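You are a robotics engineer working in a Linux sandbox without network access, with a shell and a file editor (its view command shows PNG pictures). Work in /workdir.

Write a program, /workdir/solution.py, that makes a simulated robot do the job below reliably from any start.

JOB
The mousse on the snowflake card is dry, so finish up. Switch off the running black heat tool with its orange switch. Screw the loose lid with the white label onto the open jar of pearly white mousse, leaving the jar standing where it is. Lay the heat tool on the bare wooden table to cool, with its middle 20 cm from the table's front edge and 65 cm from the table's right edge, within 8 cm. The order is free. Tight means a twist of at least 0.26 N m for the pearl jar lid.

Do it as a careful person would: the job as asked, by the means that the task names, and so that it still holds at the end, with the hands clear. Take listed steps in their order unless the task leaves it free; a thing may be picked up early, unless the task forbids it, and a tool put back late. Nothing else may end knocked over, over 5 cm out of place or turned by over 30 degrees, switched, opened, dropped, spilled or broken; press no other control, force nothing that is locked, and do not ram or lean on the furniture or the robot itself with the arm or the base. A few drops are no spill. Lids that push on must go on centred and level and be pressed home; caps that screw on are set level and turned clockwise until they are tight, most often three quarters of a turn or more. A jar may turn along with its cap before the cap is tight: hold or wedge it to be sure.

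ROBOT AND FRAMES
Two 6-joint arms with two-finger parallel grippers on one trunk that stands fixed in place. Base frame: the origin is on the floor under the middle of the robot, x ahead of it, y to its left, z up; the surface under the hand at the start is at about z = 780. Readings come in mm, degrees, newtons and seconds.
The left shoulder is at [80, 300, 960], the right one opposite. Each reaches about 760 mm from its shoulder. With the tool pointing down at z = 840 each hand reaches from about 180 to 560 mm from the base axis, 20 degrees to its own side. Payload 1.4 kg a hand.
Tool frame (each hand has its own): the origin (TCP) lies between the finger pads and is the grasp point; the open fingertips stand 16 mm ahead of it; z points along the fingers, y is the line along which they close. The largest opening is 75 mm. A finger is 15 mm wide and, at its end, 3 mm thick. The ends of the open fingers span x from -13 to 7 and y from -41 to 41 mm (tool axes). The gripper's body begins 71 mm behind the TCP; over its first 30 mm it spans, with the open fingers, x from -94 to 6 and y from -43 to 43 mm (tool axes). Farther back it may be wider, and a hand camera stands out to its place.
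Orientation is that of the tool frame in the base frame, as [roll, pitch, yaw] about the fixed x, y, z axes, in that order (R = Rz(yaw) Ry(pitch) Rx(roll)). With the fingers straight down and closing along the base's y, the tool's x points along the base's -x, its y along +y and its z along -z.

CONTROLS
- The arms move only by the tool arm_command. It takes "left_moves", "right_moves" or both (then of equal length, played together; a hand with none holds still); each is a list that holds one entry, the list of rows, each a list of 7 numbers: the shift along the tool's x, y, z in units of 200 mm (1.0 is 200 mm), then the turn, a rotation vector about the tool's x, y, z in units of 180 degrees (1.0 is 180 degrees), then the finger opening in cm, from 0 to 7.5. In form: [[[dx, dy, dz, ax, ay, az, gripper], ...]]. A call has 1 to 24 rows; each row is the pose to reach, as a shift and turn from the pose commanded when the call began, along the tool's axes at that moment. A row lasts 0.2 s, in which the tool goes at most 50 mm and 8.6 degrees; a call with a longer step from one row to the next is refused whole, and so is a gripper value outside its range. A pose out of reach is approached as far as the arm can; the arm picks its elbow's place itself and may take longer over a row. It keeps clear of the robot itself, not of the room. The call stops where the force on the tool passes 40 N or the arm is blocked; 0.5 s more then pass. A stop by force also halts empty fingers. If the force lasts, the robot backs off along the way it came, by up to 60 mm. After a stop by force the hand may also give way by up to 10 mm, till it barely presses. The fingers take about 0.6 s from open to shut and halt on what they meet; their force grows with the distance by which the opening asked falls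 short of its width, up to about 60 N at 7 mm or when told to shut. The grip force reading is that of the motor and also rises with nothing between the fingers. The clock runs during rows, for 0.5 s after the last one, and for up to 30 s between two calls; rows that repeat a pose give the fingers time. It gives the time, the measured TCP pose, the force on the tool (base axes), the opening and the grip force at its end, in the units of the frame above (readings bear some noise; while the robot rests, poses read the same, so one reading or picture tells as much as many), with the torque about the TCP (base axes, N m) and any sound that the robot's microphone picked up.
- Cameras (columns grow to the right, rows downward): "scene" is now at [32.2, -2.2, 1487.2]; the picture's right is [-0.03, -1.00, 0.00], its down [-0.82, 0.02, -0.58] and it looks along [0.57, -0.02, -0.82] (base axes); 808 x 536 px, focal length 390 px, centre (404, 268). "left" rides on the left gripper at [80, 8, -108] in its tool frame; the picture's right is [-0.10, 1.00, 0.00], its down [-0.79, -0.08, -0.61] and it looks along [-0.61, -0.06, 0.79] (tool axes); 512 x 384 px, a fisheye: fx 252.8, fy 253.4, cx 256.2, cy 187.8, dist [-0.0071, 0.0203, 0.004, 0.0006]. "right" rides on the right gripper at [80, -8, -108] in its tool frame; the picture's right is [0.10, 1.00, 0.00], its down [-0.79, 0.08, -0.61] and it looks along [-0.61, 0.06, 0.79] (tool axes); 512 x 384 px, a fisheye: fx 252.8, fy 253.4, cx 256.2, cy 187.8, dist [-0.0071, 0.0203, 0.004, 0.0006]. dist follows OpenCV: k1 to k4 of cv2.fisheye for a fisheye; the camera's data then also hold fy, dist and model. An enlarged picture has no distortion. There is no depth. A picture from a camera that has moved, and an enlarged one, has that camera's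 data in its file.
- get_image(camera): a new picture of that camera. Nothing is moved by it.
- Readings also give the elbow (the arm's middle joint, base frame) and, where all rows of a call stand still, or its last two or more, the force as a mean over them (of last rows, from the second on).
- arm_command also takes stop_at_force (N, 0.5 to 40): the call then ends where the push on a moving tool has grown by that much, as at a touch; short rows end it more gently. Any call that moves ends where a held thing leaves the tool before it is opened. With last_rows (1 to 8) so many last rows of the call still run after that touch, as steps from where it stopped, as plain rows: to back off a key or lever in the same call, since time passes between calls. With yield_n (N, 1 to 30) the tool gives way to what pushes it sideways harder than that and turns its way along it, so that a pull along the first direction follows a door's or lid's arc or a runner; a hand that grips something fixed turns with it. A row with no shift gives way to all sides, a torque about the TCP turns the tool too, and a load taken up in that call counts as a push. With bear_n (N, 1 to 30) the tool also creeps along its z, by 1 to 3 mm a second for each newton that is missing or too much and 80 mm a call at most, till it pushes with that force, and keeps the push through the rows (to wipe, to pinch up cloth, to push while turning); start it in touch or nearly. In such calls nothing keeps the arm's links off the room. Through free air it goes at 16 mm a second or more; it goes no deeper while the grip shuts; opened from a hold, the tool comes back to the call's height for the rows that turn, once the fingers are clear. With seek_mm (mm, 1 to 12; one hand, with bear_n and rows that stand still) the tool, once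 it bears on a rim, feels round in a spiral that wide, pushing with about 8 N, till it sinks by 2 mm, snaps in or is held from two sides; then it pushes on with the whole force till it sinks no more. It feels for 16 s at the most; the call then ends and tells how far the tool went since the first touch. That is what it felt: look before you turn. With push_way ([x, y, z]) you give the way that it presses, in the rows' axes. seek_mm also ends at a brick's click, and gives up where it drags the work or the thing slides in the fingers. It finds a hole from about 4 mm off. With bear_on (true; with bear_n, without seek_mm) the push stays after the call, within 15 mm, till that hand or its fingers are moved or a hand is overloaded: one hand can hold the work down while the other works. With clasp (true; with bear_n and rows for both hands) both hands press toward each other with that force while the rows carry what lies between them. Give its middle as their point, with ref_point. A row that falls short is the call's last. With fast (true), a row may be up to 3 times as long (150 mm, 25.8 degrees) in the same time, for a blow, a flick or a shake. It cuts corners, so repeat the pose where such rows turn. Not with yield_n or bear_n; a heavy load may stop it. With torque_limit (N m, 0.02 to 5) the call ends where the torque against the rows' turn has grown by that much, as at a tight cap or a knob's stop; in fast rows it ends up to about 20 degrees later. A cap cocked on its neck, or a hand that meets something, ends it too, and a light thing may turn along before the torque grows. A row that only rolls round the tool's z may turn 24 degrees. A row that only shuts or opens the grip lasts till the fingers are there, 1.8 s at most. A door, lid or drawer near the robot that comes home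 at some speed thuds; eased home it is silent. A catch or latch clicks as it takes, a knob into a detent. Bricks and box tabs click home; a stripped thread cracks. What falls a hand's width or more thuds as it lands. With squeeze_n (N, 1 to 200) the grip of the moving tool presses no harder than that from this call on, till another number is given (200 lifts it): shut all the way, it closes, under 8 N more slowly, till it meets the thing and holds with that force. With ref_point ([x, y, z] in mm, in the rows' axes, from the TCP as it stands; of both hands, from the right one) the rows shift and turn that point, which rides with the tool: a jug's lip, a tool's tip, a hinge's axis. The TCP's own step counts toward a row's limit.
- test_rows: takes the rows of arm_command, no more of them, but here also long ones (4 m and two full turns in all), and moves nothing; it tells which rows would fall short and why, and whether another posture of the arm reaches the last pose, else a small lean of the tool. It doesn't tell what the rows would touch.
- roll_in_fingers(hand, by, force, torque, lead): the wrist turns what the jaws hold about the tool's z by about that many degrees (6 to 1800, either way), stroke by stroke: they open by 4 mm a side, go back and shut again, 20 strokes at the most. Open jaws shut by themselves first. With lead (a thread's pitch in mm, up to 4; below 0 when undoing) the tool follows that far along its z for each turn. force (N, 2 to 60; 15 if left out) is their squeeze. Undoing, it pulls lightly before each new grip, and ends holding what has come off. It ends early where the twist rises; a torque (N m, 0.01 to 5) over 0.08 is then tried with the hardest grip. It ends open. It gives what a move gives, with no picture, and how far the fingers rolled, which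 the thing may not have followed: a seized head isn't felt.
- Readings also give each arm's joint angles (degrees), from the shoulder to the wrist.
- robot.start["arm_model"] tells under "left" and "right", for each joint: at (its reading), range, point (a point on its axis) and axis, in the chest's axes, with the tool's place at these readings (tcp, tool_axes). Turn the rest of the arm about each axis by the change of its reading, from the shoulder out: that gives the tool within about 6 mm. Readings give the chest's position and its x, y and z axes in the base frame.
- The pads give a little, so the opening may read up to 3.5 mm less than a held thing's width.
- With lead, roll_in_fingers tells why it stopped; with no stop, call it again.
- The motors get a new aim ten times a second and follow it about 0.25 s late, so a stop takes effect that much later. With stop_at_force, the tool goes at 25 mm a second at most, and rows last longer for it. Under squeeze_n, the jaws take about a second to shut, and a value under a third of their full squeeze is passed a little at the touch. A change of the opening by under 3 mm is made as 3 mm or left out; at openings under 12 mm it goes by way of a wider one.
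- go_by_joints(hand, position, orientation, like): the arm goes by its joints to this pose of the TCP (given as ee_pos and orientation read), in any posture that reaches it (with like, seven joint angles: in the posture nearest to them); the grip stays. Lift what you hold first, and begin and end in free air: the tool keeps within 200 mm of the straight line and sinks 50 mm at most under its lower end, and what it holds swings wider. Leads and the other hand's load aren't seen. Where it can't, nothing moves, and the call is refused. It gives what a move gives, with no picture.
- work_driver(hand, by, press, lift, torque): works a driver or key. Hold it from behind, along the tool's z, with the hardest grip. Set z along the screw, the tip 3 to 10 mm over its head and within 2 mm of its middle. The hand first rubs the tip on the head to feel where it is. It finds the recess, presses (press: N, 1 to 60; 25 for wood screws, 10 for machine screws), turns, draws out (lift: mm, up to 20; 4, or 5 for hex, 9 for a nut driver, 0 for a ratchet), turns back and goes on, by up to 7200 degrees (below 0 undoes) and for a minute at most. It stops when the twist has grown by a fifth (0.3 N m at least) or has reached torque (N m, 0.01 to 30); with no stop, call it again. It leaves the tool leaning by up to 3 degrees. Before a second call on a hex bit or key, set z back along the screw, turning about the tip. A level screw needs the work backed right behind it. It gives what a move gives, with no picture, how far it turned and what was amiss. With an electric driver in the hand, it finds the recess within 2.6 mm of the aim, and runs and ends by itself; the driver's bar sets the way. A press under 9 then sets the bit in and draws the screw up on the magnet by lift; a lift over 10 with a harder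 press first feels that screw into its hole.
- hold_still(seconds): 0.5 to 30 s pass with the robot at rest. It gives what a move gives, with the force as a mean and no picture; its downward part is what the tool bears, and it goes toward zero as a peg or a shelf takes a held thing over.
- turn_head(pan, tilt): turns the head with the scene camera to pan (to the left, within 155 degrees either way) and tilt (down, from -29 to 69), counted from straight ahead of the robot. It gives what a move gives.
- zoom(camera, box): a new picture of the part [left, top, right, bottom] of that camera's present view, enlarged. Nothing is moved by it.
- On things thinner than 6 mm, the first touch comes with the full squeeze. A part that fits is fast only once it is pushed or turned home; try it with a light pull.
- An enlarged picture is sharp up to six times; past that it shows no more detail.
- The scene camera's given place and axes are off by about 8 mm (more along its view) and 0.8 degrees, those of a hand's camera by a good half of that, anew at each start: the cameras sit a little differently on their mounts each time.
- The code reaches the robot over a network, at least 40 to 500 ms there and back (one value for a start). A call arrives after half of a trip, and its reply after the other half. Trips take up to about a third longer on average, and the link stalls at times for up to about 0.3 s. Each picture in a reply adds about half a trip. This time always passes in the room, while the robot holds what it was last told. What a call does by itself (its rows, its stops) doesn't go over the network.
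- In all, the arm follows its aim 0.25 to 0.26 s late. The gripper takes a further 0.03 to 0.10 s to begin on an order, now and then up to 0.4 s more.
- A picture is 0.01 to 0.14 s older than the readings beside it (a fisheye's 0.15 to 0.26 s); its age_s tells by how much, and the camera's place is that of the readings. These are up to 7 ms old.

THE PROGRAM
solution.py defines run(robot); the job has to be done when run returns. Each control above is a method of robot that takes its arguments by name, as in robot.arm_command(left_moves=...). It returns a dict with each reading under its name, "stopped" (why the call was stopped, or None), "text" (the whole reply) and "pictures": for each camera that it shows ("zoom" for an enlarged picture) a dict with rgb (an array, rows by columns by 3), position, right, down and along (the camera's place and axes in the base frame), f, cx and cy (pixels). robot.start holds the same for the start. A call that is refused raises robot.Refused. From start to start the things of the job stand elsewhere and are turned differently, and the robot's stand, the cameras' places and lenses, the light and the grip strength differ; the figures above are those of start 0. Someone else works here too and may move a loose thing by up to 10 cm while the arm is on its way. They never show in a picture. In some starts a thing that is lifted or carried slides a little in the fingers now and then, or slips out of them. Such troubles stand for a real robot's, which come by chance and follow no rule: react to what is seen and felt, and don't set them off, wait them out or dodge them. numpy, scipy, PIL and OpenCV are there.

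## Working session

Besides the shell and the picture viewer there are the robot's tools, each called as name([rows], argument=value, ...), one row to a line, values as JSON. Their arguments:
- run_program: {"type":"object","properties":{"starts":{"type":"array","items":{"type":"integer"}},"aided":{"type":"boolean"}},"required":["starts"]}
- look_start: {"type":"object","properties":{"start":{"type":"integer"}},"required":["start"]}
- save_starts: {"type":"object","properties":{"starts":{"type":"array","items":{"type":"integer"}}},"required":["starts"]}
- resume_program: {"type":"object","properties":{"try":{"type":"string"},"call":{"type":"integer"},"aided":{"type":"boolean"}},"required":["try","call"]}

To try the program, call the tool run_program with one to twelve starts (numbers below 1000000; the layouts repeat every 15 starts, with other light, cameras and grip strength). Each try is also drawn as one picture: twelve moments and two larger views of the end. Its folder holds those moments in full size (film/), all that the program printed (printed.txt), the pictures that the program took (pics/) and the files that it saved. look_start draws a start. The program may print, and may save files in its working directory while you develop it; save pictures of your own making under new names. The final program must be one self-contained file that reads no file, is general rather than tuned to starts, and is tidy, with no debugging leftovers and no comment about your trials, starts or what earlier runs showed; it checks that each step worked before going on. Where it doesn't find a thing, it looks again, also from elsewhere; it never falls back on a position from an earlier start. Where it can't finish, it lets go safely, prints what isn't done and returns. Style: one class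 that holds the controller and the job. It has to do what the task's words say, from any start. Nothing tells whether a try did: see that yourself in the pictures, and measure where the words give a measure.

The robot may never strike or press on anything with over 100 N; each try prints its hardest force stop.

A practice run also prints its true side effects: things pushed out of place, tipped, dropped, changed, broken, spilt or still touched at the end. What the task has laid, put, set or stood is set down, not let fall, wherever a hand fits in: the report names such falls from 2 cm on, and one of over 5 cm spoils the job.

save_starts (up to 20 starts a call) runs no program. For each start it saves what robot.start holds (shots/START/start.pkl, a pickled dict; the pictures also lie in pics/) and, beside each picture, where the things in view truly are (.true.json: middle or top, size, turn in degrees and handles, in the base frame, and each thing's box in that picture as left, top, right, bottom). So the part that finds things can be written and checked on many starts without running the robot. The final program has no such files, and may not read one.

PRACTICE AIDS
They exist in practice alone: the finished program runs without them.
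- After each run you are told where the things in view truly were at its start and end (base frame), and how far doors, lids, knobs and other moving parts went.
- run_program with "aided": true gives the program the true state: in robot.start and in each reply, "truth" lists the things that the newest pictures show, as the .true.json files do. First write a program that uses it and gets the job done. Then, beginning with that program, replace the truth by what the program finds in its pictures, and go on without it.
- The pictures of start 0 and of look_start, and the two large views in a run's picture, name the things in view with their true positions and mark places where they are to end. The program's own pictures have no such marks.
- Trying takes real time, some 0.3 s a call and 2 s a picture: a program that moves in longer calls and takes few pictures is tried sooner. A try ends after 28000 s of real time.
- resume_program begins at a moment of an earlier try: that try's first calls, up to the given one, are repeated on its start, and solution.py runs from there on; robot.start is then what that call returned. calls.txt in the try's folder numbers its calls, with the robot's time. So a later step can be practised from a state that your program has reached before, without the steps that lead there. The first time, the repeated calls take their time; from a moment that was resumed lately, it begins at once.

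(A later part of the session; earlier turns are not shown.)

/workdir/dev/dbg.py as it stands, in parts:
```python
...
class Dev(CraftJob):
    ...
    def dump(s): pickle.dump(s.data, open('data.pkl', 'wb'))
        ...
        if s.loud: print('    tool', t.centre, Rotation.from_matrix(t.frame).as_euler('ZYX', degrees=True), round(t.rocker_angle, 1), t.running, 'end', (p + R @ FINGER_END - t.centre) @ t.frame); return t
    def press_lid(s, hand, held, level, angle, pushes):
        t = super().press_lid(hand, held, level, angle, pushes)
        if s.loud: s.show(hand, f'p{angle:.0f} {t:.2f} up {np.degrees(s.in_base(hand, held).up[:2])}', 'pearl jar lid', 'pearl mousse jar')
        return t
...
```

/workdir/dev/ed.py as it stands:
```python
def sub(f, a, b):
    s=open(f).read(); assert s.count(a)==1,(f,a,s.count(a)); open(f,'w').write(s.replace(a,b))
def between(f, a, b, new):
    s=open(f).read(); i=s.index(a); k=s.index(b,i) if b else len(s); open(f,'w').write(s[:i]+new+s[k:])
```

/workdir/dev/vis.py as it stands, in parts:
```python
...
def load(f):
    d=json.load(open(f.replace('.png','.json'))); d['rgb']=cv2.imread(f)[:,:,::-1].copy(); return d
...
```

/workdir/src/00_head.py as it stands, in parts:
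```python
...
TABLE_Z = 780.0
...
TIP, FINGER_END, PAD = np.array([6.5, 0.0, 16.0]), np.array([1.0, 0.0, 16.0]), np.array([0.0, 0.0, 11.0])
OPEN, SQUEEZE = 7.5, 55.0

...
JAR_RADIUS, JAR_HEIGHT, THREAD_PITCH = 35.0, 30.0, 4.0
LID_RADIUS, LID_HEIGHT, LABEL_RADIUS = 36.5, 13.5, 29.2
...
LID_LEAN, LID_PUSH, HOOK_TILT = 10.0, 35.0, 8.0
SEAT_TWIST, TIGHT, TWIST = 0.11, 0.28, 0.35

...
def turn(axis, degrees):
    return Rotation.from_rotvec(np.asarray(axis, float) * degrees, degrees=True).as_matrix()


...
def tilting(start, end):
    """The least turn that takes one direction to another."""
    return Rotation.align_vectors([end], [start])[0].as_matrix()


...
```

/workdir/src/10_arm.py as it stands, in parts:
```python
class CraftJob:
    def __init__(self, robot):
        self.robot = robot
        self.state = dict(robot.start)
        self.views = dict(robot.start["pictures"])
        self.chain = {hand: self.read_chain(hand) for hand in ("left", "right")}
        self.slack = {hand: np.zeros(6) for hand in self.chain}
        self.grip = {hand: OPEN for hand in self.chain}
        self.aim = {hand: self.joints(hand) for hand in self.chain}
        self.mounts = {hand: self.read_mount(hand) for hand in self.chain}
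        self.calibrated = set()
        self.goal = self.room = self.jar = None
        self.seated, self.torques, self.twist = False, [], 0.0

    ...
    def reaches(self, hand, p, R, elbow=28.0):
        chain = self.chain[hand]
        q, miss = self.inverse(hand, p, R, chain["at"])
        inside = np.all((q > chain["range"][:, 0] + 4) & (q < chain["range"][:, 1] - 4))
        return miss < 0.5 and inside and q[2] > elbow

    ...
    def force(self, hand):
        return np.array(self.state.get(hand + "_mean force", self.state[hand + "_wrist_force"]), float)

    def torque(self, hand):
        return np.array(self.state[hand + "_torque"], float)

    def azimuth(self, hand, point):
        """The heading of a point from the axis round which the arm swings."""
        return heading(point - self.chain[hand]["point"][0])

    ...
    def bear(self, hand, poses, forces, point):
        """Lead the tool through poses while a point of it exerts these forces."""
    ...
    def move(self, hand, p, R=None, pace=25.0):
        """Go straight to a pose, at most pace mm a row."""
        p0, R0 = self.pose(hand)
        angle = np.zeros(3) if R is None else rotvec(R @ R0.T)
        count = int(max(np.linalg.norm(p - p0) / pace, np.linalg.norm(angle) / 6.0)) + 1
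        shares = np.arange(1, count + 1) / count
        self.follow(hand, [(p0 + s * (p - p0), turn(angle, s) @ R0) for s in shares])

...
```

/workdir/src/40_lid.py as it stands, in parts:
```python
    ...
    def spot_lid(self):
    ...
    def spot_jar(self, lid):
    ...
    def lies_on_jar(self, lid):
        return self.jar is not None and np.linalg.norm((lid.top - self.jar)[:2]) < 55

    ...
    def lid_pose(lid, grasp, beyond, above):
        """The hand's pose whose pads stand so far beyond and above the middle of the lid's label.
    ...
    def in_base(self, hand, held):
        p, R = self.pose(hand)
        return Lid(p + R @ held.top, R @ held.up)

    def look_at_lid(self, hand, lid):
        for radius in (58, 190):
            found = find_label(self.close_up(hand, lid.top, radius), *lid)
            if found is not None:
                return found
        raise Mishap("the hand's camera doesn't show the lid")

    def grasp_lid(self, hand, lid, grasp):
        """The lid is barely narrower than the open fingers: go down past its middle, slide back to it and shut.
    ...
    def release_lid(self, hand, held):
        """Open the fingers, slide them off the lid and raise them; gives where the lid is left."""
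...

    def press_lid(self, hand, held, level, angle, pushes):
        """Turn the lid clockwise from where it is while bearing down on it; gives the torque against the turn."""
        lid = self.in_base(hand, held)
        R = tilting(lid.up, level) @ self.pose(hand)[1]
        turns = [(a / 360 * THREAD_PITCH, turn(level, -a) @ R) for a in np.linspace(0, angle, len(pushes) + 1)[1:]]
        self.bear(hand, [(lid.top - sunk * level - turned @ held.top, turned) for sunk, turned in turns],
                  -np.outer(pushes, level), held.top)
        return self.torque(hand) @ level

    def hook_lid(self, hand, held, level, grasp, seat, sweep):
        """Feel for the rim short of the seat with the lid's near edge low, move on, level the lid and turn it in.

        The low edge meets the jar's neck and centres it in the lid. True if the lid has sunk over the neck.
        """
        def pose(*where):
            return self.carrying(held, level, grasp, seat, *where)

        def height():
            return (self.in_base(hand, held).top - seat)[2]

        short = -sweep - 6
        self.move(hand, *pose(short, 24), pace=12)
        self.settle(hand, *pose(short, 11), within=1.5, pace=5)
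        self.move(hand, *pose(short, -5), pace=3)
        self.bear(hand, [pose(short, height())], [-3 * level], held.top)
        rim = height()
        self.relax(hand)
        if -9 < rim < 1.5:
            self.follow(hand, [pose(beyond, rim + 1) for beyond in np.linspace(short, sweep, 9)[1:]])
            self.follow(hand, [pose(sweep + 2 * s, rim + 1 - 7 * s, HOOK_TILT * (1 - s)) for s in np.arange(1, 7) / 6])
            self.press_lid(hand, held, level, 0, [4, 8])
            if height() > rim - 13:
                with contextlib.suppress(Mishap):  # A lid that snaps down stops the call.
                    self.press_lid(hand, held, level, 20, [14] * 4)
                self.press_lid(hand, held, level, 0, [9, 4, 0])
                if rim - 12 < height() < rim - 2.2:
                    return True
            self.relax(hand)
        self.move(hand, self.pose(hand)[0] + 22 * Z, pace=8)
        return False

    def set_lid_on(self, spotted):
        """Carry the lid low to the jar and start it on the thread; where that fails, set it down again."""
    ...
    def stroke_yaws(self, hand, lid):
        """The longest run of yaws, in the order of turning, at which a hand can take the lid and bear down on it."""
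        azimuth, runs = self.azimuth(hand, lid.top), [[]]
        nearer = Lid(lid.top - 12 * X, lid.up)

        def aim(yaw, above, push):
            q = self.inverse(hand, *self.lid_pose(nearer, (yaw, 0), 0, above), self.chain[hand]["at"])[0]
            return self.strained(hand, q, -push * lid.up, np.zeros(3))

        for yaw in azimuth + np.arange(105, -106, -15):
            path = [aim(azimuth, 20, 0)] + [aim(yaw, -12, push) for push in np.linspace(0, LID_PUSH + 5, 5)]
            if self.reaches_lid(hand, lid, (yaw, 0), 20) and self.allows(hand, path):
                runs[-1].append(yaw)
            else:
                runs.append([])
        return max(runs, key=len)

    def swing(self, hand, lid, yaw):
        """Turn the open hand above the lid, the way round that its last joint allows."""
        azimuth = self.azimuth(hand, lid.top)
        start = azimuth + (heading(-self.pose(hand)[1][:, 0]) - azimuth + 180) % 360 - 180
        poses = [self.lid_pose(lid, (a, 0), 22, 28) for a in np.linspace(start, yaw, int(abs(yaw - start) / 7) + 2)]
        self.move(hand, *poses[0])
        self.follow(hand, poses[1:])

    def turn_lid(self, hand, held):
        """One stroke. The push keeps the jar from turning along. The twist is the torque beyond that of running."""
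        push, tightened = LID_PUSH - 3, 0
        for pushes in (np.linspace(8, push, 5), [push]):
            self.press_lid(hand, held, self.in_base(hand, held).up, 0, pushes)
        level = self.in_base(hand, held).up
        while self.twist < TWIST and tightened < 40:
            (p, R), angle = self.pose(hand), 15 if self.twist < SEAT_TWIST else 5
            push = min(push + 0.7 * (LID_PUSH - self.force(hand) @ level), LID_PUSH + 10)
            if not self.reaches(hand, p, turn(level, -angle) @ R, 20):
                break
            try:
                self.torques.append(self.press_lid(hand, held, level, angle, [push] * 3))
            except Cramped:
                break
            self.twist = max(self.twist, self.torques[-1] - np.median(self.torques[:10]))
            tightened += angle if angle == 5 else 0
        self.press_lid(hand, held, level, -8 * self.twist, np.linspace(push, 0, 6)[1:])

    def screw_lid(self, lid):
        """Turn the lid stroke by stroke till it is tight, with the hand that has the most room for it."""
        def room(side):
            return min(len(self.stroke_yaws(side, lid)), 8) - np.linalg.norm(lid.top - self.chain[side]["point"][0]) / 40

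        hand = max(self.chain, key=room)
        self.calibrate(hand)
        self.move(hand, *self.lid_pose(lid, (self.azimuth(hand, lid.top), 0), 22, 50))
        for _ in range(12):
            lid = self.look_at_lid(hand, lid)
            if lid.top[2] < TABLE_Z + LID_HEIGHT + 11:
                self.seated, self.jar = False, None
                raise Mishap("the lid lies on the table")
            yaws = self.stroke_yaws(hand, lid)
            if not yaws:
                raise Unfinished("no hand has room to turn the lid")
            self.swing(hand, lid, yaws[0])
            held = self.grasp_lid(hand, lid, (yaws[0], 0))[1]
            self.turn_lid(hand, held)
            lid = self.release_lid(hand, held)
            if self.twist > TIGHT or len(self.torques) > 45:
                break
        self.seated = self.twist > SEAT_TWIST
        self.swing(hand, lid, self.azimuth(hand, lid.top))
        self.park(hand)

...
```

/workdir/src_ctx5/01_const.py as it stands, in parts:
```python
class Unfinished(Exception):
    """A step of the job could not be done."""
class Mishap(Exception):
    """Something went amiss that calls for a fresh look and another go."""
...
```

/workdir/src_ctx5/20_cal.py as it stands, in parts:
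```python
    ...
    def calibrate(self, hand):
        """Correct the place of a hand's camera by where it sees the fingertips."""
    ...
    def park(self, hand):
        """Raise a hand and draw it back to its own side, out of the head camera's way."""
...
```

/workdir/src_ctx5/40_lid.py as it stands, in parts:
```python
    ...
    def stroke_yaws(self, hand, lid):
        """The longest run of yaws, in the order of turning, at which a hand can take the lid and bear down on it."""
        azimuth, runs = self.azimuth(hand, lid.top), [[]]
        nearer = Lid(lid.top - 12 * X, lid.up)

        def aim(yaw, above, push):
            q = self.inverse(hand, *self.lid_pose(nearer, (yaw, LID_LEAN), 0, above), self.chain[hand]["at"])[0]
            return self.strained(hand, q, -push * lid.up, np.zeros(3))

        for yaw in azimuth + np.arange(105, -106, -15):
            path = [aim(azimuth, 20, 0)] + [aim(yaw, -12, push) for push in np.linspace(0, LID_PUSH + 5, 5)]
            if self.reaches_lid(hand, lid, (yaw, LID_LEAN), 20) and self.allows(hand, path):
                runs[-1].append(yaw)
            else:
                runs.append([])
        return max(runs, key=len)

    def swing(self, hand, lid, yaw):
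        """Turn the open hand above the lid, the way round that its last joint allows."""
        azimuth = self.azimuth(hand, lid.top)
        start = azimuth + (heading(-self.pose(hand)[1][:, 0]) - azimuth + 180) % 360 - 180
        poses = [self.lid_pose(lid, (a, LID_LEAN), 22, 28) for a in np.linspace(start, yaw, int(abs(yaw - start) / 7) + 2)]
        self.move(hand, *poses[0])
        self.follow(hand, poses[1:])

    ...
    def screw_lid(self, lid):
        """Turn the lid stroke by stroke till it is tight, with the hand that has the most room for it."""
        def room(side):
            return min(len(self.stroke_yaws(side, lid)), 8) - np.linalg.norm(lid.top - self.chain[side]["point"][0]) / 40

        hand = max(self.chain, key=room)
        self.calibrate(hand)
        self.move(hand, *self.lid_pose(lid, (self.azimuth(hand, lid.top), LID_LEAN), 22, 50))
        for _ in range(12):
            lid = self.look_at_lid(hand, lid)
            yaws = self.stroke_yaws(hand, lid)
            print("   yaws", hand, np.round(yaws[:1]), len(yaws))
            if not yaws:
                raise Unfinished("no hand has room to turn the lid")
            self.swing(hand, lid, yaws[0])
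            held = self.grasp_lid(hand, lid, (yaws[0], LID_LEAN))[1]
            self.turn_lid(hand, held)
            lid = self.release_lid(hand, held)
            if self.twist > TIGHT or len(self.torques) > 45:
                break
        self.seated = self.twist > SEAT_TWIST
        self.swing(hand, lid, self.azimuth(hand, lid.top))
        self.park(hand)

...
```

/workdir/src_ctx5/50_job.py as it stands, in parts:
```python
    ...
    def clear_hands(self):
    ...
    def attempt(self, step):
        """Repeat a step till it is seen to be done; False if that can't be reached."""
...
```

run_program(starts=[10,8,14], aided=true)

```text
start 10: the program ran to its end; ended at 887 s after 867 calls; force stops 0; side effects: pearl jar was pushed out of place; picture: runs/035_start10/film.png
truly, at the start (base frame, mm): heat tool switch middle [567.0, -103.0, 841.0], turned to 14.0 degrees (shut 0.0, open 14.0); pearl mousse jar middle [413.0, -17.0, 795.0], turned -124.0 degrees; heat tool middle [591.0, -78.0, 813.0], turned 45.0 degrees; craft table middle [652.0, 0.0, 390.0], turned -90.0 degrees; pearl jar lid middle [390.0, 160.0, 787.0], turned -90.0 degrees; craft spatula middle [350.0, 404.0, 786.0], turned -90.0 degrees; plain teal card middle [545.0, 385.0, 780.0], its own corners [[486.0, 451.0, 780.0], [496.0, 311.0, 780.0], [604.0, 319.0, 780.0], [594.0, 459.0, 780.0]], 100% lying open; heat tool cord middle [605.0, -409.0, 788.0]; right tape strip middle [633.0, -132.0, 789.0], turned -90.0 degrees; white card middle [680.0, 390.0, 780.0], its own corners [[632.0, 464.0, 780.0], [620.0, 325.0, 780.0], [728.0, 316.0, 780.0], [740.0, 455.0, 780.0]], 100% lying open; wire stand middle [632.0, -102.0, 813.0], turned to 0.0 degrees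 (shut 0.0, open 65.0); snowflake stencil middle [627.0, -57.0, 787.0], turned -84.0 degrees; heat tool plug middle [630.0, -575.0, 828.0], turned -90.0 degrees; left tape strip middle [593.0, 4.0, 789.0], turned -90.0 degrees; teal snowflake card middle [662.0, 46.0, 787.0], its own corners [[575.0, 62.0, 787.0], [668.0, -43.0, 788.0], [748.0, 29.0, 787.0], [656.0, 134.0, 787.0]], 100% lying open; far tape strip middle [713.0, -35.0, 789.0], turned -90.0 degrees
truly, at the end (base frame, mm): heat tool switch middle [567.0, -103.0, 841.0], turned to 14.0 degrees (shut 0.0, open 14.0); pearl mousse jar middle [467.0, 59.0, 795.0], turned -26.0 degrees; heat tool middle [591.0, -78.0, 813.0], turned 45.0 degrees; craft table middle [652.0, 0.0, 390.0], turned -90.0 degrees; craft spatula middle [350.0, 404.0, 786.0], turned -90.0 degrees; plain teal card middle [545.0, 385.0, 780.0], its own corners [[486.0, 451.0, 780.0], [496.0, 311.0, 780.0], [604.0, 319.0, 780.0], [594.0, 459.0, 780.0]], 100% lying open; heat tool cord middle [605.0, -409.0, 788.0]; pearl jar lid middle [467.0, 59.0, 806.0], turned 87.0 degrees; heat tool plug middle [630.0, -575.0, 828.0], turned -90.0 degrees; white card middle [680.0, 390.0, 780.0], its own corners [[632.0, 464.0, 780.0], [620.0, 325.0, 780.0], [728.0, 316.0, 780.0], [740.0, 455.0, 780.0]], 100% lying open
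truly, parts that move: heat tool switch turns from 0 (shut) to 14 (open) degrees: 14 at the start, 14 to 14 on the way, 14 at the end; wire stand turns from 0 (shut) to 65 (open) degrees: 0 at the start, 0 to 0 on the way, 0 at the end
   grasp left [-23.4  10. ]
The result False 0.27

start 8: the program ran to its end; ended at 268 s after 281 calls; force stops 0; side effects: none; picture: runs/035_start8/film.png
truly, at the start (base frame, mm): heat tool switch middle [617.0, -53.0, 841.0], turned to 14.0 degrees (shut 0.0, open 14.0); pearl mousse jar middle [477.0, 96.0, 795.0], turned -6.0 degrees; heat tool middle [641.0, -28.0, 813.0], turned 45.0 degrees; craft table middle [702.0, 50.0, 390.0], turned -90.0 degrees; pearl jar lid middle [440.0, 210.0, 787.0], turned -90.0 degrees; craft spatula middle [400.0, 454.0, 786.0], turned -90.0 degrees; plain teal card middle [595.0, 435.0, 780.0], its own corners [[536.0, 501.0, 780.0], [546.0, 361.0, 780.0], [654.0, 369.0, 780.0], [644.0, 509.0, 780.0]], 100% lying open; heat tool cord middle [655.0, -359.0, 788.0]; left tape strip middle [643.0, 54.0, 789.0], turned -90.0 degrees; heat tool plug middle [680.0, -525.0, 828.0], turned -90.0 degrees; right tape strip middle [683.0, -82.0, 789.0], turned -90.0 degrees; white card middle [730.0, 440.0, 780.0], its own corners [[682.0, 514.0, 780.0], [670.0, 375.0, 780.0], [778.0, 366.0, 780.0], [790.0, 505.0, 780.0]], 100% lying open; wire stand middle [682.0, -52.0, 813.0], turned to 0.0 degrees (shut 0.0, open 65.0); teal snowflake card middle [712.0, 96.0, 787.0], its own corners [[625.0, 112.0, 787.0], [718.0, 7.0, 788.0], [798.0, 79.0, 787.0], [706.0, 184.0, 787.0]], 100% lying open; snowflake stencil middle [677.0, -7.0, 787.0], turned -84.0 degrees; glass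 craft mat middle [733.0, 41.0, 783.0], turned -90.0 degrees
truly, at the end (base frame, mm): heat tool switch middle [617.0, -53.0, 841.0], turned to 14.0 degrees (shut 0.0, open 14.0); pearl mousse jar middle [500.0, 108.0, 795.0], turned -53.0 degrees; heat tool middle [641.0, -28.0, 813.0], turned 45.0 degrees; craft table middle [702.0, 50.0, 390.0], turned -90.0 degrees; craft spatula middle [400.0, 454.0, 786.0], turned -90.0 degrees; plain teal card middle [595.0, 435.0, 780.0], its own corners [[536.0, 501.0, 780.0], [546.0, 361.0, 780.0], [654.0, 369.0, 780.0], [644.0, 509.0, 780.0]], 100% lying open; pearl jar lid middle [500.0, 108.0, 806.0], turned -41.0 degrees; heat tool cord middle [655.0, -359.0, 788.0]; heat tool plug middle [680.0, -525.0, 828.0], turned -90.0 degrees
truly, parts that move: heat tool switch turns from 0 (shut) to 14 (open) degrees: 14 at the start, 14 to 14 on the way, 14 at the end; wire stand turns from 0 (shut) to 65 (open) degrees: 0 at the start, 0 to 0 on the way, 0 at the end
   grasp left [-42.9  10. ]
The result True 0.33

start 14: the program ran to its end; ended at 192 s after 207 calls; force stops 0; side effects: none; picture: runs/035_start14/film.png
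truly, at the start (base frame, mm): heat tool switch middle [517.0, -103.0, 841.0], turned to 14.0 degrees (shut 0.0, open 14.0); pearl mousse jar middle [277.0, 72.0, 795.0], turned 4.0 degrees; heat tool middle [541.0, -78.0, 813.0], turned 45.0 degrees; craft table middle [602.0, 0.0, 390.0], turned -90.0 degrees; plain teal card middle [495.0, 385.0, 780.0], its own corners [[436.0, 451.0, 780.0], [446.0, 311.0, 780.0], [554.0, 319.0, 780.0], [544.0, 459.0, 780.0]], 100% lying open; pearl jar lid middle [340.0, 160.0, 787.0], turned -90.0 degrees; craft spatula middle [300.0, 404.0, 786.0], turned -90.0 degrees; heat tool cord middle [555.0, -409.0, 788.0]; right tape strip middle [583.0, -132.0, 789.0], turned -90.0 degrees; white card middle [630.0, 390.0, 780.0], its own corners [[582.0, 464.0, 780.0], [570.0, 325.0, 780.0], [678.0, 316.0, 780.0], [690.0, 455.0, 780.0]], 100% lying open; wire stand middle [582.0, -102.0, 813.0], turned to 0.0 degrees (shut 0.0, open 65.0); snowflake stencil middle [577.0, -57.0, 787.0], turned -84.0 degrees; heat tool plug middle [580.0, -575.0, 828.0], turned -90.0 degrees; left tape strip middle [543.0, 4.0, 789.0], turned -90.0 degrees; teal snowflake card middle [612.0, 46.0, 787.0], its own corners [[525.0, 62.0, 787.0], [618.0, -43.0, 788.0], [698.0, 29.0, 787.0], [606.0, 134.0, 787.0]], 100% lying open; brown gift tag middle [750.0, 370.0, 781.0], turned -82.0 degrees
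truly, at the end (base frame, mm): heat tool switch middle [517.0, -103.0, 841.0], turned to 14.0 degrees (shut 0.0, open 14.0); pearl mousse jar middle [285.0, 64.0, 795.0], turned -1.0 degrees; heat tool middle [541.0, -78.0, 813.0], turned 45.0 degrees; craft table middle [602.0, 0.0, 390.0], turned -90.0 degrees; craft spatula middle [300.0, 404.0, 786.0], turned -90.0 degrees; plain teal card middle [495.0, 385.0, 780.0], its own corners [[436.0, 451.0, 780.0], [446.0, 311.0, 780.0], [554.0, 319.0, 780.0], [544.0, 459.0, 780.0]], 100% lying open; heat tool cord middle [555.0, -409.0, 788.0]; pearl jar lid middle [285.0, 64.0, 806.0], turned -22.0 degrees; heat tool plug middle [580.0, -575.0, 828.0], turned -90.0 degrees; white card middle [630.0, 390.0, 780.0], its own corners [[582.0, 464.0, 780.0], [570.0, 325.0, 780.0], [678.0, 316.0, 780.0], [690.0, 455.0, 780.0]], 100% lying open; cotton rag middle [545.0, 696.0, 781.0], its own corners [[427.0, 809.0, 781.0], [428.0, 593.0, 781.0], [647.0, 592.0, 781.0], [647.0, 807.0, 782.0]], 100% lying open; right tape strip middle [583.0, -132.0, 789.0], turned -90.0 degrees
truly, parts that move: heat tool switch turns from 0 (shut) to 14 (open) degrees: 14 at the start, 14 to 14 on the way, 14 at the end; wire stand turns from 0 (shut) to 65 (open) degrees: 0 at the start, 0 to 0 on the way, 0 at the end
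   grasp left [-27.5  10. ]
The result True 0.34
```

```bash
cd /workdir; cat > dev/sumlid.py <<'E'
import re,sys
for run in sys.argv[1:]:
    print('==',run); line=''
    for l in open(f'/workdir/runs/{run}/log.txt'):
        m=re.match(r'p(-?\d+) (\S+) up \[(.*?)\] (\w) t (\S+) \[(.*?)\] F \[(.*?)\] T \[(.*?)\].*lid \[(.*?)\] (\S+) (\S+) jar \[(.*?)\] (\S+) (\S+)',l)
        if m and m[1] in('15','5'):
            rel=(float(m[10])-float(m[13]))%360; F=[float(v) for v in m[7].split()]; j=m[12].split(', ')
            line+=f"{m[2][1:] if m[2][0]=='0' else m[2]} " if m[1]=='15' and float(m[2])<0.2 else f"\n   {m[1]}:{m[2]} rel{rel:.0f} jar{j[0]},{j[1]},{float(m[13]):.0f} t{m[14]} F{F[0]:.0f},{F[1]:.0f},{F[2]:.0f} "
        elif l.startswith('grip'):
            if line: print(line); line=''
        elif l.startswith(('      true','Trouble')): print(l.rstrip()[:150])
E
python3 dev/sumlid.py 035_start8 035_start14; python3 dev/sumlid.py 035_start10 | head -48
```

```text
== 035_start8
      true [-9.7 -1.8 -1.8] tilts 8 0 jar [479.  96.] F [0.5 1.  3.6] read [-8.9  1.5  2.2]
      true [-9.7 -1.8 -1.8] tilts 8 0 jar [479.  96.] F [-1.6 -1.8  2.5] read [-9.4  2.4  2.1]
      true [-14.7  -2.   -1.8] tilts 8 0 jar [479.  96.] F [ 0.1 -0.1  3.4] read [-16.   -0.8  -1.2]
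      true [-14.2  -1.1  -1.8] tilts 8 0 jar [479.  96.] F [-3.  -2.5  3. ] read [-16.3  -0.7  -1.3]
      true [-3.7 -3.5  0.2] tilts 0 0 jar [491.  87.] F [-2.  -0.7  9.9] read [9.3 0.7 0.7]
      true [ 0.   0.  -7.8] tilts 0 0 jar [489.  89.] F [0.2 1.4 3.5] read [ 9.6  6.5 -7.4]
.15 .14 .10 .12 
.17 .12 .09 .10 .13 
.16 .15 .09 .07 .06 
.18 .13 
   15:0.30 rel23 jar491,96,-32 t0 F-5,4,36 
   5:0.10 rel22 jar493,97,-36 t0 F-6,4,35 
   5:0.18 rel22 jar495,99,-40 t0 F-3,3,36 
   5:0.17 rel22 jar497,100,-44 t0 F-1,2,36 
   5:0.22 rel22 jar499,101,-48 t0 F-3,3,36 

   5:0.38 rel21 jar498,105,-46 t0 F-3,1,33 
   5:0.42 rel18 jar498,105,-46 t0 F-3,1,35 
   5:0.40 rel16 jar498,105,-46 t0 F-2,0,35 
   5:0.45 rel13 jar498,105,-46 t0 F-1,0,35 
   5:0.34 rel12 jar499,105,-48 t0 F-0,1,35 
   5:0.42 rel13 jar499,106,-51 t0 F-5,2,35 
   5:0.45 rel12 jar500,106,-53 t0 F-4,1,35 
   5:0.43 rel12 jar500,107,-56 t0 F-6,3,35 
== 035_start14
      true [-9.1 -1.2 -1.8] tilts 8 0 jar [278.  72.] F [-0.8 -0.3  2.6] read [-9.7 -0.3 -2.4]
      true [-9.1 -1.2 -2.8] tilts 8 0 jar [278.  72.] F [ 3.4 -0.8  2.5] read [-9.9  0.7 -2.4]
      true [ 0.   0.  -6.8] tilts 1 0 jar [282.  67.] F [ 0.9 -0.   7.3] read [ 6.3  0.4 -5.8]
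      true [ 0.   0.  -7.8] tilts 0 0 jar [283.  67.] F [-1.9 -0.2 -0.2] read [ 6.9  2.9 -5.7]
.15 
   15:0.25 rel196 jar284,66,6 t0 F-4,2,35 .11 .14 .13 .12 .08 .04 .08 .06 .06 .09 
.18 .15 .06 .11 
   15:0.29 rel347 jar284,66,5 t0 F-2,3,36 
   5:0.35 rel345 jar284,66,5 t0 F0,2,35 
   5:0.39 rel343 jar284,66,5 t0 F-1,4,35 
   5:0.38 rel341 jar285,66,5 t0 F-1,3,35 
   5:0.38 rel340 jar286,66,3 t0 F-1,3,36 
   5:0.39 rel340 jar286,66,2 t0 F0,2,36 
   5:0.46 rel339 jar286,65,1 t0 F1,1,35 
   5:0.38 rel339 jar286,65,-1 t0 F1,2,35 
   5:0.43 rel339 jar287,65,-3 t0 F-1,2,36 
== 035_start10
      true [-8.6 -2.4 -0.8] tilts 8 0 jar [413. -17.] F [ 2.8 -0.2  4.2] read [-9.2 -0.2 -1.5]
      true [-8.6 -2.4 -0.8] tilts 8 0 jar [413. -17.] F [ 2.1 -0.1  2.9] read [-9.2  0.9 -2. ]
      true [ 0.   0.  -6.8] tilts 0 0 jar [415. -22.] F [0.  0.3 7.9] read [  5.4  -0.4 -11.5]
      true [ 0.   0.  -7.8] tilts 0 0 jar [417. -23.] F [3.8 1.2 1.9] read [ 5.7  2.2 -9.6]
.18 .14 .17 .17 .16 .17 .18 .18 
   15:0.20 rel241 jar419,-22,-130 t0 F0,-1,35 .13 .17 .13 .10 .14 .11 .07 
.19 
   15:0.29 rel121 jar415,-25,-132 t0 F5,2,36 
   5:0.37 rel120 jar415,-25,-134 t0 F3,2,35 
   5:0.43 rel118 jar415,-26,-134 t0 F-1,0,35 
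   5:0.35 rel119 jar416,-27,-137 t0 F4,3,36 
   5:0.42 rel118 jar416,-27,-138 t0 F2,2,35 
   5:0.36 rel118 jar417,-28,-140 t0 F4,3,35 
   5:0.34 rel117 jar418,-28,-142 t0 F2,2,35 
   5:0.40 rel118 jar418,-29,-144 t0 F3,2,35 
   5:0.40 rel118 jar418,-29,-146 t0 F3,2,35 

   5:0.40 rel117 jar418,-30,-149 t0 F-0,-3,34 
   5:0.44 rel117 jar418,-29,-152 t0 F-2,-4,35 
   5:0.36 rel117 jar417,-28,-154 t0 F-2,-4,34 
   5:0.36 rel117 jar416,-27,-157 t0 F-3,-5,35 
   5:0.44 rel116 jar416,-26,-159 t0 F-3,-4,35 
   5:0.36 rel116 jar415,-25,-162 t0 F-2,-3,35 
   5:0.40 rel115 jar415,-24,-164 t0 F-0,-3,35 
   5:0.41 rel116 jar415,-24,-167 t0 F-3,-4,35 

   5:0.40 rel116 jar413,-24,-168 t0 F-1,-2,34 
   5:0.44 rel115 jar413,-24,-170 t0 F-2,-3,35 
   5:0.34 rel116 jar413,-23,-173 t0 F-1,-3,35 
   5:0.41 rel115 jar412,-22,-175 t0 F-3,-4,35 
   5:0.33 rel115 jar412,-21,-177 t0 F-1,-3,34 
   5:0.41 rel115 jar411,-21,-179 t0 F-0,-1,36 
   5:0.43 rel115 jar411,-20,178 t0 F-3,-4,34 
   5:0.41 rel114 jar411,-20,176 t0 F-1,-2,35 

   5:0.36 rel115 jar410,-19,175 t0 F-4,-5,34 
   5:0.35 rel115 jar409,-18,172 t0 F-4,-4,35 
   5:0.38 rel115 jar408,-17,169 t0 F-4,-5,35 
   5:0.37 rel114 jar407,-15,166 t0 F-3,-5,35 
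   5:0.32 rel114 jar406,-13,162 t0 F-3,-4,35 
   5:0.19 rel114 jar405,-11,158 t0 F-5,-5,34 
   5:0.31 rel114 jar404,-9,154 t0 F-4,-5,35 
   5:0.30 rel114 jar403,-7,150 t0 F-4,-5,36 

   5:0.21 rel114 jar401,-6,149 t0 F-5,-5,33 
   5:0.22 rel114 jar400,-5,145 t0 F-3,-3,35 
   5:0.21 rel113 jar398,-2,141 t0 F-4,-5,35 
```

```bash
cd /workdir && python3 - <<'E'
import pickle,numpy as np
np.set_printoptions(precision=1,suppress=True)
s=pickle.load(open('shots/0/start.pkl','rb')); m=s['arm_model']['left']
print(np.array(m['point'])-m['tcp']); print(np.array(m['axis'])); print(m['range'])
E
cat > /tmp/p.py <<'E'
exec(open('/workdir/dev/ed.py').read())
f='/workdir/src/40_lid.py'
between(f,"    def press_lid","    def hook_lid",'''    def press_lid(self, hand, held, angle, pushes, level=None):
        """Turn the lid clockwise from where it is while bearing down on it; gives the torque against the turn.

        The readings err mostly at the wrist, so the push is aimed plumb through the lid's axis at that height.
        """
        lid = self.in_base(hand, held)
        level = lid.up if level is None else level
        R = tilting(lid.up, level) @ self.pose(hand)[1]
        turns = [(a / 360 * THREAD_PITCH, turn(level, -a) @ R) for a in np.linspace(0, angle, len(pushes) + 1)[1:]]
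        self.bear(hand, [(lid.top - sunk * level - turned @ held.top, turned) for sunk, turned in turns],
                  -np.outer(pushes, Z), held.top + WRIST * held.up)
        return self.torque(hand) @ self.in_base(hand, held).up

''')
sub(f,"self.press_lid(hand, held, level, 0, [4, 8])","self.press_lid(hand, held, 0, [4, 8], level)")
sub(f,"self.press_lid(hand, held, level, 20, [14] * 4)","self.press_lid(hand, held, 20, [14] * 4, level)")
sub(f,"self.press_lid(hand, held, level, 0, [9, 4, 0])","self.press_lid(hand, held, 0, [9, 4, 0])")
sub(f,"if -9 < rim < 1.5:","if -9 < rim < 3.5:")
between(f,"    def turn_lid","    def screw_lid",'''    def turn_lid(self, hand, held):
        """One stroke. The push keeps the jar from turning along. The twist is the torque beyond that of running."""
        push, tightened = LID_PUSH - 3, 0
        for pushes in (np.linspace(8, push, 5), [push]):
            self.press_lid(hand, held, 0, pushes)
        while self.twist < TWIST and tightened < 40:
            (p, R), angle = self.pose(hand), 15 if self.twist < SEAT_TWIST else 5
            push = min(push + 0.7 * (LID_PUSH - self.force(hand)[2]), LID_PUSH + 10)
            if not self.reaches(hand, p, R @ turn(Z, angle), 20):
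                break
            try:
                self.torques.append(self.press_lid(hand, held, angle, [push] * 3))
            except Cramped:
                break
            self.twist = max(self.twist, self.torques[-1] - np.median(self.torques[:10]))
            tightened += angle if angle == 5 else 0
        self.press_lid(hand, held, -8 * self.twist, np.linspace(push, 0, 6)[1:])

''')
sub('/workdir/src/00_head.py',"OPEN, SQUEEZE = 7.5, 55.0","OPEN, SQUEEZE, WRIST = 7.5, 55.0, 190.0")
f='/workdir/dev/dbg.py'
sub(f,"def press_lid(s, hand, held, level, angle, pushes):\n        t = super().press_lid(hand, held, level, angle, pushes)","def press_lid(s, hand, held, angle, pushes, level=None):\n        t = super().press_lid(hand, held, angle, pushes, level)")
E
python3 /tmp/p.py; grep -n "" runs/035_start8/calls.txt | sed -n '60,110p' | awk '{printf "%s %s %s; ", $1,$2,$4}'; for s in 8 10 14; do grep -m2 "^grip" runs/035_start$s/log.txt | cut -c1-60; grep -m1 -n -A400 "turn_head" runs/035_start$s/calls.txt | grep turn_head | head -5; done
```

```text
[[-337.4    1.4   34.3]
 [-317.4    1.3   75.2]
 [-317.4    1.3   75.2]
 [-198.6    1.2  311. ]
 [  43.5    0.8  240.4]
 [  83.2    0.8  166.5]
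 [  43.7    0.6  131.1]]
[[ 0.  0. -1.]
 [ 0.  1.  0.]
 [ 0.  0.  0.]
 [ 0.  1.  0.]
 [ 0.  1.  0.]
 [ 1. -0.  0.]
 [-0.  0.  1.]]
[[-148.0, 173.0], [-88.0, 118.0], [0.0, 0.0], [2.0, 175.0], [-88.0, 88.0], [2.0, 178.0], [-118.0, 118.0]]
60:60 67.8 test_rows; 61:61 72.7 arm_command; 62:62 72.7 zoom; 63:63 72.9 test_rows; 64:64 73.0 test_rows; 65:65 73.0 test_rows; 66:66 73.2 test_rows; 67:67 73.3 test_rows; 68:68 73.4 test_rows; 69:69 74.3 arm_command; 70:70 78.2 arm_command; 71:71 79.1 arm_command; 72:72 79.2 zoom; 73:73 80.8 arm_command; 74:74 81.8 arm_command; 75:75 81.8 zoom; 76:76 83.9 arm_command; 77:77 84.9 arm_command; 78:78 85.8 arm_command; 79:79 86.8 arm_command; 80:80 88.5 arm_command; 81:81 88.5 zoom; 82:82 88.6 test_rows; 83:83 90.8 arm_command; 84:84 90.8 test_rows; 85:85 92.2 arm_command; 86:86 92.3 test_rows; 87:87 94.0 arm_command; 88:88 94.1 test_rows; 89:89 95.9 arm_command; 90:90 95.9 test_rows; 91:91 97.7 arm_command; 92:92 97.8 test_rows; 93:93 99.5 arm_command; 94:94 99.6 test_rows; 95:95 101.8 arm_command; 96:96 102.7 arm_command; 97:97 104.3 arm_command; 98:98 106.1 arm_command; 99:99 106.2 zoom; 100:100 106.3 test_rows; 101:101 106.4 test_rows; 102:102 106.4 test_rows; 103:103 106.6 test_rows; 104:104 106.7 test_rows; 105:105 106.8 test_rows; 106:106 107.7 arm_command; 107:107 108.7 arm_command; 108:108 111.3 arm_command; 109:109 111.3 zoom; 110:110 112.4 arm_command; grip l t 21.2 [439.3 211.1 798.8] F [ 3.3 -0.6 -0.4] T [ 0. 
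grip l t 57.1 [488.4  90.  817.8] F [ 1.6 -0.3  1.6] T [ 1. 
3:3 5.6 s turn_head
6-6 7.1 s turn_head
54-54 66.9 s turn_head
279-279 267.8 s turn_head
grip l t 36.4 [387.8 152.6 801.3] F [-3.   1.   0.8] T [ 1. 
grip l t 69.8 [408.1 -34.6 826.3] F [ 2.6 -2.2  1.1] T [3. 0
3:3 6.1 s turn_head
6-6 8.5 s turn_head
57-57 80.7 s turn_head
375-375 400.1 s turn_head
grip l t 23.8 [337.8 162.5 797.5] F [ 1.2 -0.6 -0.2] T [4. 2
grip l t 49.7 [282.4  72.  822.1] F [-1.6  2.5  0.4] T [-4. 
3:3 5.8 s turn_head
6-6 7.7 s turn_head
44-44 59.3 s turn_head
205-205 190.7 s turn_head
```

```bash
cd /workdir && cat > /tmp/p.py <<'E'
exec(open('/workdir/dev/ed.py').read())
f='/workdir/src/40_lid.py'
s=open(f).read()
for a,b in [("(yaw, 0), 0, above","(yaw, LID_LEAN), 0, above"),("lid, (yaw, 0), 20)","lid, (yaw, LID_LEAN), 20)"),("(a, 0), 22, 28","(a, LID_LEAN), 22, 28"),("lid.top), 0), 22, 50","lid.top), LID_LEAN), 22, 50"),("(yaws[0], 0)","(yaws[0], LID_LEAN)"),("R @ turn(Z, angle), 20","turn(Z, -angle) @ R, 20")]:
    assert s.count(a)==1,a; s=s.replace(a,b)
open(f,'w').write(s)
sub('/workdir/src/00_head.py',"55.0, 190.0","55.0, 200.0")
E
python3 /tmp/p.py; cat > dev/e20.py <<'E'
TWIST = 0.6; TIGHT = 0.15
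def run(robot):
    j = Dev(robot); j.verbose = lambda n: 'relax' in n
    import contextlib, io
    out = io.StringIO(); j.seated = True
    try:
        with contextlib.redirect_stdout(out): j.clear_hands(); print('The result', j.attempt(j.close_jar))
    finally:
        open('log.txt', 'w').write(out.getvalue()); j.dump()
        print('\n'.join(l for l in out.getvalue().splitlines() if l.startswith(('Trouble', 'While', 'Not', 'The', '   grasp'))), round(j.twist, 2))
E
dev/mk.sh dev/e20.py
```

```text
(no output)
```

resume_program(try="035_start8", call=53, aided=true)

```text
start 8: the program ran to its end; ended at 185 s after 158 calls; force stops 0; side effects: none; picture: runs/036_start8/film.png
truly, at the start (base frame, mm): heat tool switch middle [617.0, -53.0, 841.0], turned to 14.0 degrees (shut 0.0, open 14.0); pearl mousse jar middle [477.0, 96.0, 795.0], turned -6.0 degrees; heat tool middle [641.0, -28.0, 813.0], turned 45.0 degrees; craft table middle [702.0, 50.0, 390.0], turned -90.0 degrees; pearl jar lid middle [440.0, 210.0, 787.0], turned -90.0 degrees; craft spatula middle [400.0, 454.0, 786.0], turned -90.0 degrees; plain teal card middle [595.0, 435.0, 780.0], its own corners [[536.0, 501.0, 780.0], [546.0, 361.0, 780.0], [654.0, 369.0, 780.0], [644.0, 509.0, 780.0]], 100% lying open; heat tool cord middle [655.0, -359.0, 788.0]; left tape strip middle [643.0, 54.0, 789.0], turned -90.0 degrees; heat tool plug middle [680.0, -525.0, 828.0], turned -90.0 degrees; right tape strip middle [683.0, -82.0, 789.0], turned -90.0 degrees; white card middle [730.0, 440.0, 780.0], its own corners [[682.0, 514.0, 780.0], [670.0, 375.0, 780.0], [778.0, 366.0, 780.0], [790.0, 505.0, 780.0]], 100% lying open; wire stand middle [682.0,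 -52.0, 813.0], turned to 0.0 degrees (shut 0.0, open 65.0); teal snowflake card middle [712.0, 96.0, 787.0], its own corners [[625.0, 112.0, 787.0], [718.0, 7.0, 788.0], [798.0, 79.0, 787.0], [706.0, 184.0, 787.0]], 100% lying open; snowflake stencil middle [677.0, -7.0, 787.0], turned -84.0 degrees; glass craft mat middle [733.0, 41.0, 783.0], turned -90.0 degrees
truly, at the end (base frame, mm): heat tool switch middle [617.0, -53.0, 841.0], turned to 14.0 degrees (shut 0.0, open 14.0); pearl mousse jar middle [483.0, 88.0, 795.0], turned -34.0 degrees; heat tool middle [641.0, -28.0, 813.0], turned 45.0 degrees; craft table middle [702.0, 50.0, 390.0], turned -90.0 degrees; craft spatula middle [400.0, 454.0, 786.0], turned -90.0 degrees; plain teal card middle [595.0, 435.0, 780.0], its own corners [[536.0, 501.0, 780.0], [546.0, 361.0, 780.0], [654.0, 369.0, 780.0], [644.0, 509.0, 780.0]], 100% lying open; pearl jar lid middle [483.0, 88.0, 806.0], turned -21.0 degrees; heat tool cord middle [655.0, -359.0, 788.0]; heat tool plug middle [680.0, -525.0, 828.0], turned -90.0 degrees
truly, parts that move: heat tool switch turns from 0 (shut) to 14 (open) degrees: 14 at the start, 14 to 14 on the way, 14 at the end; wire stand turns from 0 (shut) to 65 (open) degrees: 0 at the start, 0 to 0 on the way, 0 at the end
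The result True 0.35
```

resume_program(try="035_start10", call=56, aided=true)

```text
start 10: the program ran to its end; ended at 239 s after 172 calls; force stops 0; side effects: none; picture: runs/037_start10/film.png
truly, at the start (base frame, mm): heat tool switch middle [567.0, -103.0, 841.0], turned to 14.0 degrees (shut 0.0, open 14.0); pearl mousse jar middle [413.0, -17.0, 795.0], turned -124.0 degrees; heat tool middle [591.0, -78.0, 813.0], turned 45.0 degrees; craft table middle [652.0, 0.0, 390.0], turned -90.0 degrees; pearl jar lid middle [390.0, 160.0, 787.0], turned -90.0 degrees; craft spatula middle [350.0, 404.0, 786.0], turned -90.0 degrees; plain teal card middle [545.0, 385.0, 780.0], its own corners [[486.0, 451.0, 780.0], [496.0, 311.0, 780.0], [604.0, 319.0, 780.0], [594.0, 459.0, 780.0]], 100% lying open; heat tool cord middle [605.0, -409.0, 788.0]; right tape strip middle [633.0, -132.0, 789.0], turned -90.0 degrees; white card middle [680.0, 390.0, 780.0], its own corners [[632.0, 464.0, 780.0], [620.0, 325.0, 780.0], [728.0, 316.0, 780.0], [740.0, 455.0, 780.0]], 100% lying open; wire stand middle [632.0, -102.0, 813.0], turned to 0.0 degrees (shut 0.0, open 65.0); snowflake stencil middle [627.0, -57.0, 787.0], turned -84.0 degrees; heat tool plug middle [630.0, -575.0, 828.0], turned -90.0 degrees; left tape strip middle [593.0, 4.0, 789.0], turned -90.0 degrees; teal snowflake card middle [662.0, 46.0, 787.0], its own corners [[575.0, 62.0, 787.0], [668.0, -43.0, 788.0], [748.0, 29.0, 787.0], [656.0, 134.0, 787.0]], 100% lying open; far tape strip middle [713.0, -35.0, 789.0], turned -90.0 degrees
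truly, at the end (base frame, mm): heat tool switch middle [567.0, -103.0, 841.0], turned to 14.0 degrees (shut 0.0, open 14.0); pearl mousse jar middle [414.0, -26.0, 795.0], turned -138.0 degrees; heat tool middle [591.0, -78.0, 813.0], turned 45.0 degrees; craft table middle [652.0, 0.0, 390.0], turned -90.0 degrees; craft spatula middle [350.0, 404.0, 786.0], turned -90.0 degrees; plain teal card middle [545.0, 385.0, 780.0], its own corners [[486.0, 451.0, 780.0], [496.0, 311.0, 780.0], [604.0, 319.0, 780.0], [594.0, 459.0, 780.0]], 100% lying open; heat tool cord middle [605.0, -409.0, 788.0]; pearl jar lid middle [414.0, -26.0, 806.0], turned -21.0 degrees; heat tool plug middle [630.0, -575.0, 828.0], turned -90.0 degrees; white card middle [680.0, 390.0, 780.0], its own corners [[632.0, 464.0, 780.0], [620.0, 325.0, 780.0], [728.0, 316.0, 780.0], [740.0, 455.0, 780.0]], 100% lying open
truly, parts that move: heat tool switch turns from 0 (shut) to 14 (open) degrees: 14 at the start, 14 to 14 on the way, 14 at the end; wire stand turns from 0 (shut) to 65 (open) degrees: 0 at the start, 0 to 0 on the way, 0 at the end
The result True 0.35
```

```bash
cd /workdir; python3 dev/sumlid.py 036_start8 037_start10
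```

```text
== 036_start8
.12 .15 .15 .14 .11 .08 .09 .06 .02 .09 .07 .02 .07 -0.01 .02 
.13 
   15:0.21 rel26 jar483,89,-27 t0 F-2,1,35 
   5:0.24 rel23 jar483,89,-27 t0 F3,-2,36 
   5:0.29 rel20 jar483,89,-27 t0 F2,-1,35 
   5:0.33 rel18 jar483,89,-27 t0 F-1,0,34 
   5:0.40 rel16 jar483,89,-27 t0 F1,-1,35 
   5:0.45 rel13 jar483,89,-27 t0 F4,-2,35 
   5:0.41 rel13 jar482,89,-29 t0 F-3,1,35 
   5:0.42 rel13 jar482,89,-31 t0 F2,-1,35 
   5:0.44 rel13 jar482,89,-33 t0 F-1,-0,35 
== 037_start10
.11 .11 .13 .15 .12 .13 .11 .10 .07 .14 .09 .08 .06 .04 .07 
.11 
   15:0.29 rel125 jar415,-25,-133 t0 F3,2,35 
   5:0.37 rel123 jar415,-25,-133 t0 F1,0,35 
   5:0.45 rel121 jar415,-25,-133 t0 F2,2,35 
   5:0.46 rel119 jar415,-25,-133 t0 F-2,-2,34 
   5:0.41 rel118 jar415,-25,-134 t0 F2,0,36 
   5:0.45 rel117 jar415,-25,-135 t0 F2,2,35 
   5:0.41 rel117 jar415,-25,-137 t0 F0,-1,35 
   5:0.45 rel117 jar415,-26,-139 t0 F3,1,36 
   5:0.44 rel117 jar415,-26,-140 t0 F-1,-1,35 
```

```bash
cd /workdir && cat > /tmp/p.py <<'E'
exec(open('/workdir/dev/ed.py').read())
f='/workdir/src/40_lid.py'
between(f,"    def turn_lid",None,'''    def twists(self):
        """The torques felt against the lid's turn, beyond that of the freely running thread."""
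        return np.array(self.torques) - np.median(self.torques[:10] or [0.0])

    def lid_is_tight(self):
        return np.sum(self.twists() > TIGHT) >= 4

    def lid_needs_turning(self):
        """False once the lid is tight, and also where the jar only turns along or the thread never ends."""
        return not self.lid_is_tight() and np.sum(self.twists() > SEAL_TWIST) < 24 and len(self.torques) < 56

    def turn_lid(self, hand, held):
        """One stroke, in short steps once the seal is felt. The push keeps the jar from turning along."""
        push, twist = LID_PUSH - 3, 0.0
        for pushes in (np.linspace(8, push, 5), [push]):
            self.press_lid(hand, held, 0, pushes)
        while self.lid_needs_turning():
            (p, R), angle = self.pose(hand), 15 if twist < SEAL_TWIST else 5
            push = min(push + 0.7 * (LID_PUSH - self.force(hand)[2]), LID_PUSH + 10)
            if not self.reaches(hand, p, turn(Z, -angle) @ R, 20):
                break
            try:
                self.torques.append(self.press_lid(hand, held, angle, [push] * 3))
            except Cramped:
                break
            twist = self.twists()[-1]
        self.press_lid(hand, held, -8 * max(twist, 0), np.linspace(push, 0, 6)[1:])

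    def screw_lid(self, lid):
        """Turn the lid stroke by stroke till it is tight, with the hand that has the most room for it."""
        def room(side):
            stretch = np.linalg.norm(lid.top - self.chain[side]["point"][0])
            return min(len(self.stroke_yaws(side, lid)), 8) - stretch / 40

        hand = max(self.chain, key=room)
        self.calibrate(hand)
        self.move(hand, *self.lid_pose(lid, (self.azimuth(hand, lid.top), LID_LEAN), 22, 50))
        for _ in range(12):
            lid = self.look_at_lid(hand, lid)
            if lid.top[2] < TABLE_Z + LID_HEIGHT + 11:
                self.seated, self.jar = False, None
                raise Mishap("the lid lies on the table")
            yaws = self.stroke_yaws(hand, lid)
            if not yaws:
                raise Unfinished("no hand has room to turn the lid")
            self.swing(hand, lid, yaws[0])
            held = self.grasp_lid(hand, lid, (yaws[0], LID_LEAN))[1]
            self.turn_lid(hand, held)
            lid = self.release_lid(hand, held)
            if not self.lid_needs_turning():
                self.seated = np.sum(self.twists() > SEAL_TWIST) > 3
                break
        self.swing(hand, lid, self.azimuth(hand, lid.top))
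        self.park(hand)

    def close_jar(self):
        """One go at closing the jar; True if the lid was felt to be tight and is seen on the jar."""
        lid = self.spot_lid()
        if not self.seated:
            if not self.lies_on_jar(lid):
                self.jar = self.spot_jar(lid)
            self.torques = []
            self.set_lid_on(lid)
        elif self.lid_needs_turning():
            self.jar = np.r_[lid.top[:2], TABLE_Z + JAR_HEIGHT]
            self.screw_lid(lid)
        elif not self.lid_is_tight():
            raise Unfinished("the jar turns along before the lid is tight")
        else:
            return True
        return False
''')
sub('/workdir/src/00_head.py',"SEAT_TWIST, TIGHT, TWIST = 0.11, 0.28, 0.35","SEAL_TWIST, TIGHT = 0.11, 0.28")
sub('/workdir/src/10_arm.py',"self.seated, self.torques, self.twist = False, [], 0.0","self.seated, self.torques = False, []")
for e in ('e10','e13'):
    sub(f'/workdir/dev/{e}.py',"round(j.twist, 2)","np.round(100 * j.twists()[-6:]), len(j.torques)")
E
python3 /tmp/p.py; dev/mk.sh dev/e10.py
```

```text
(no output)
```

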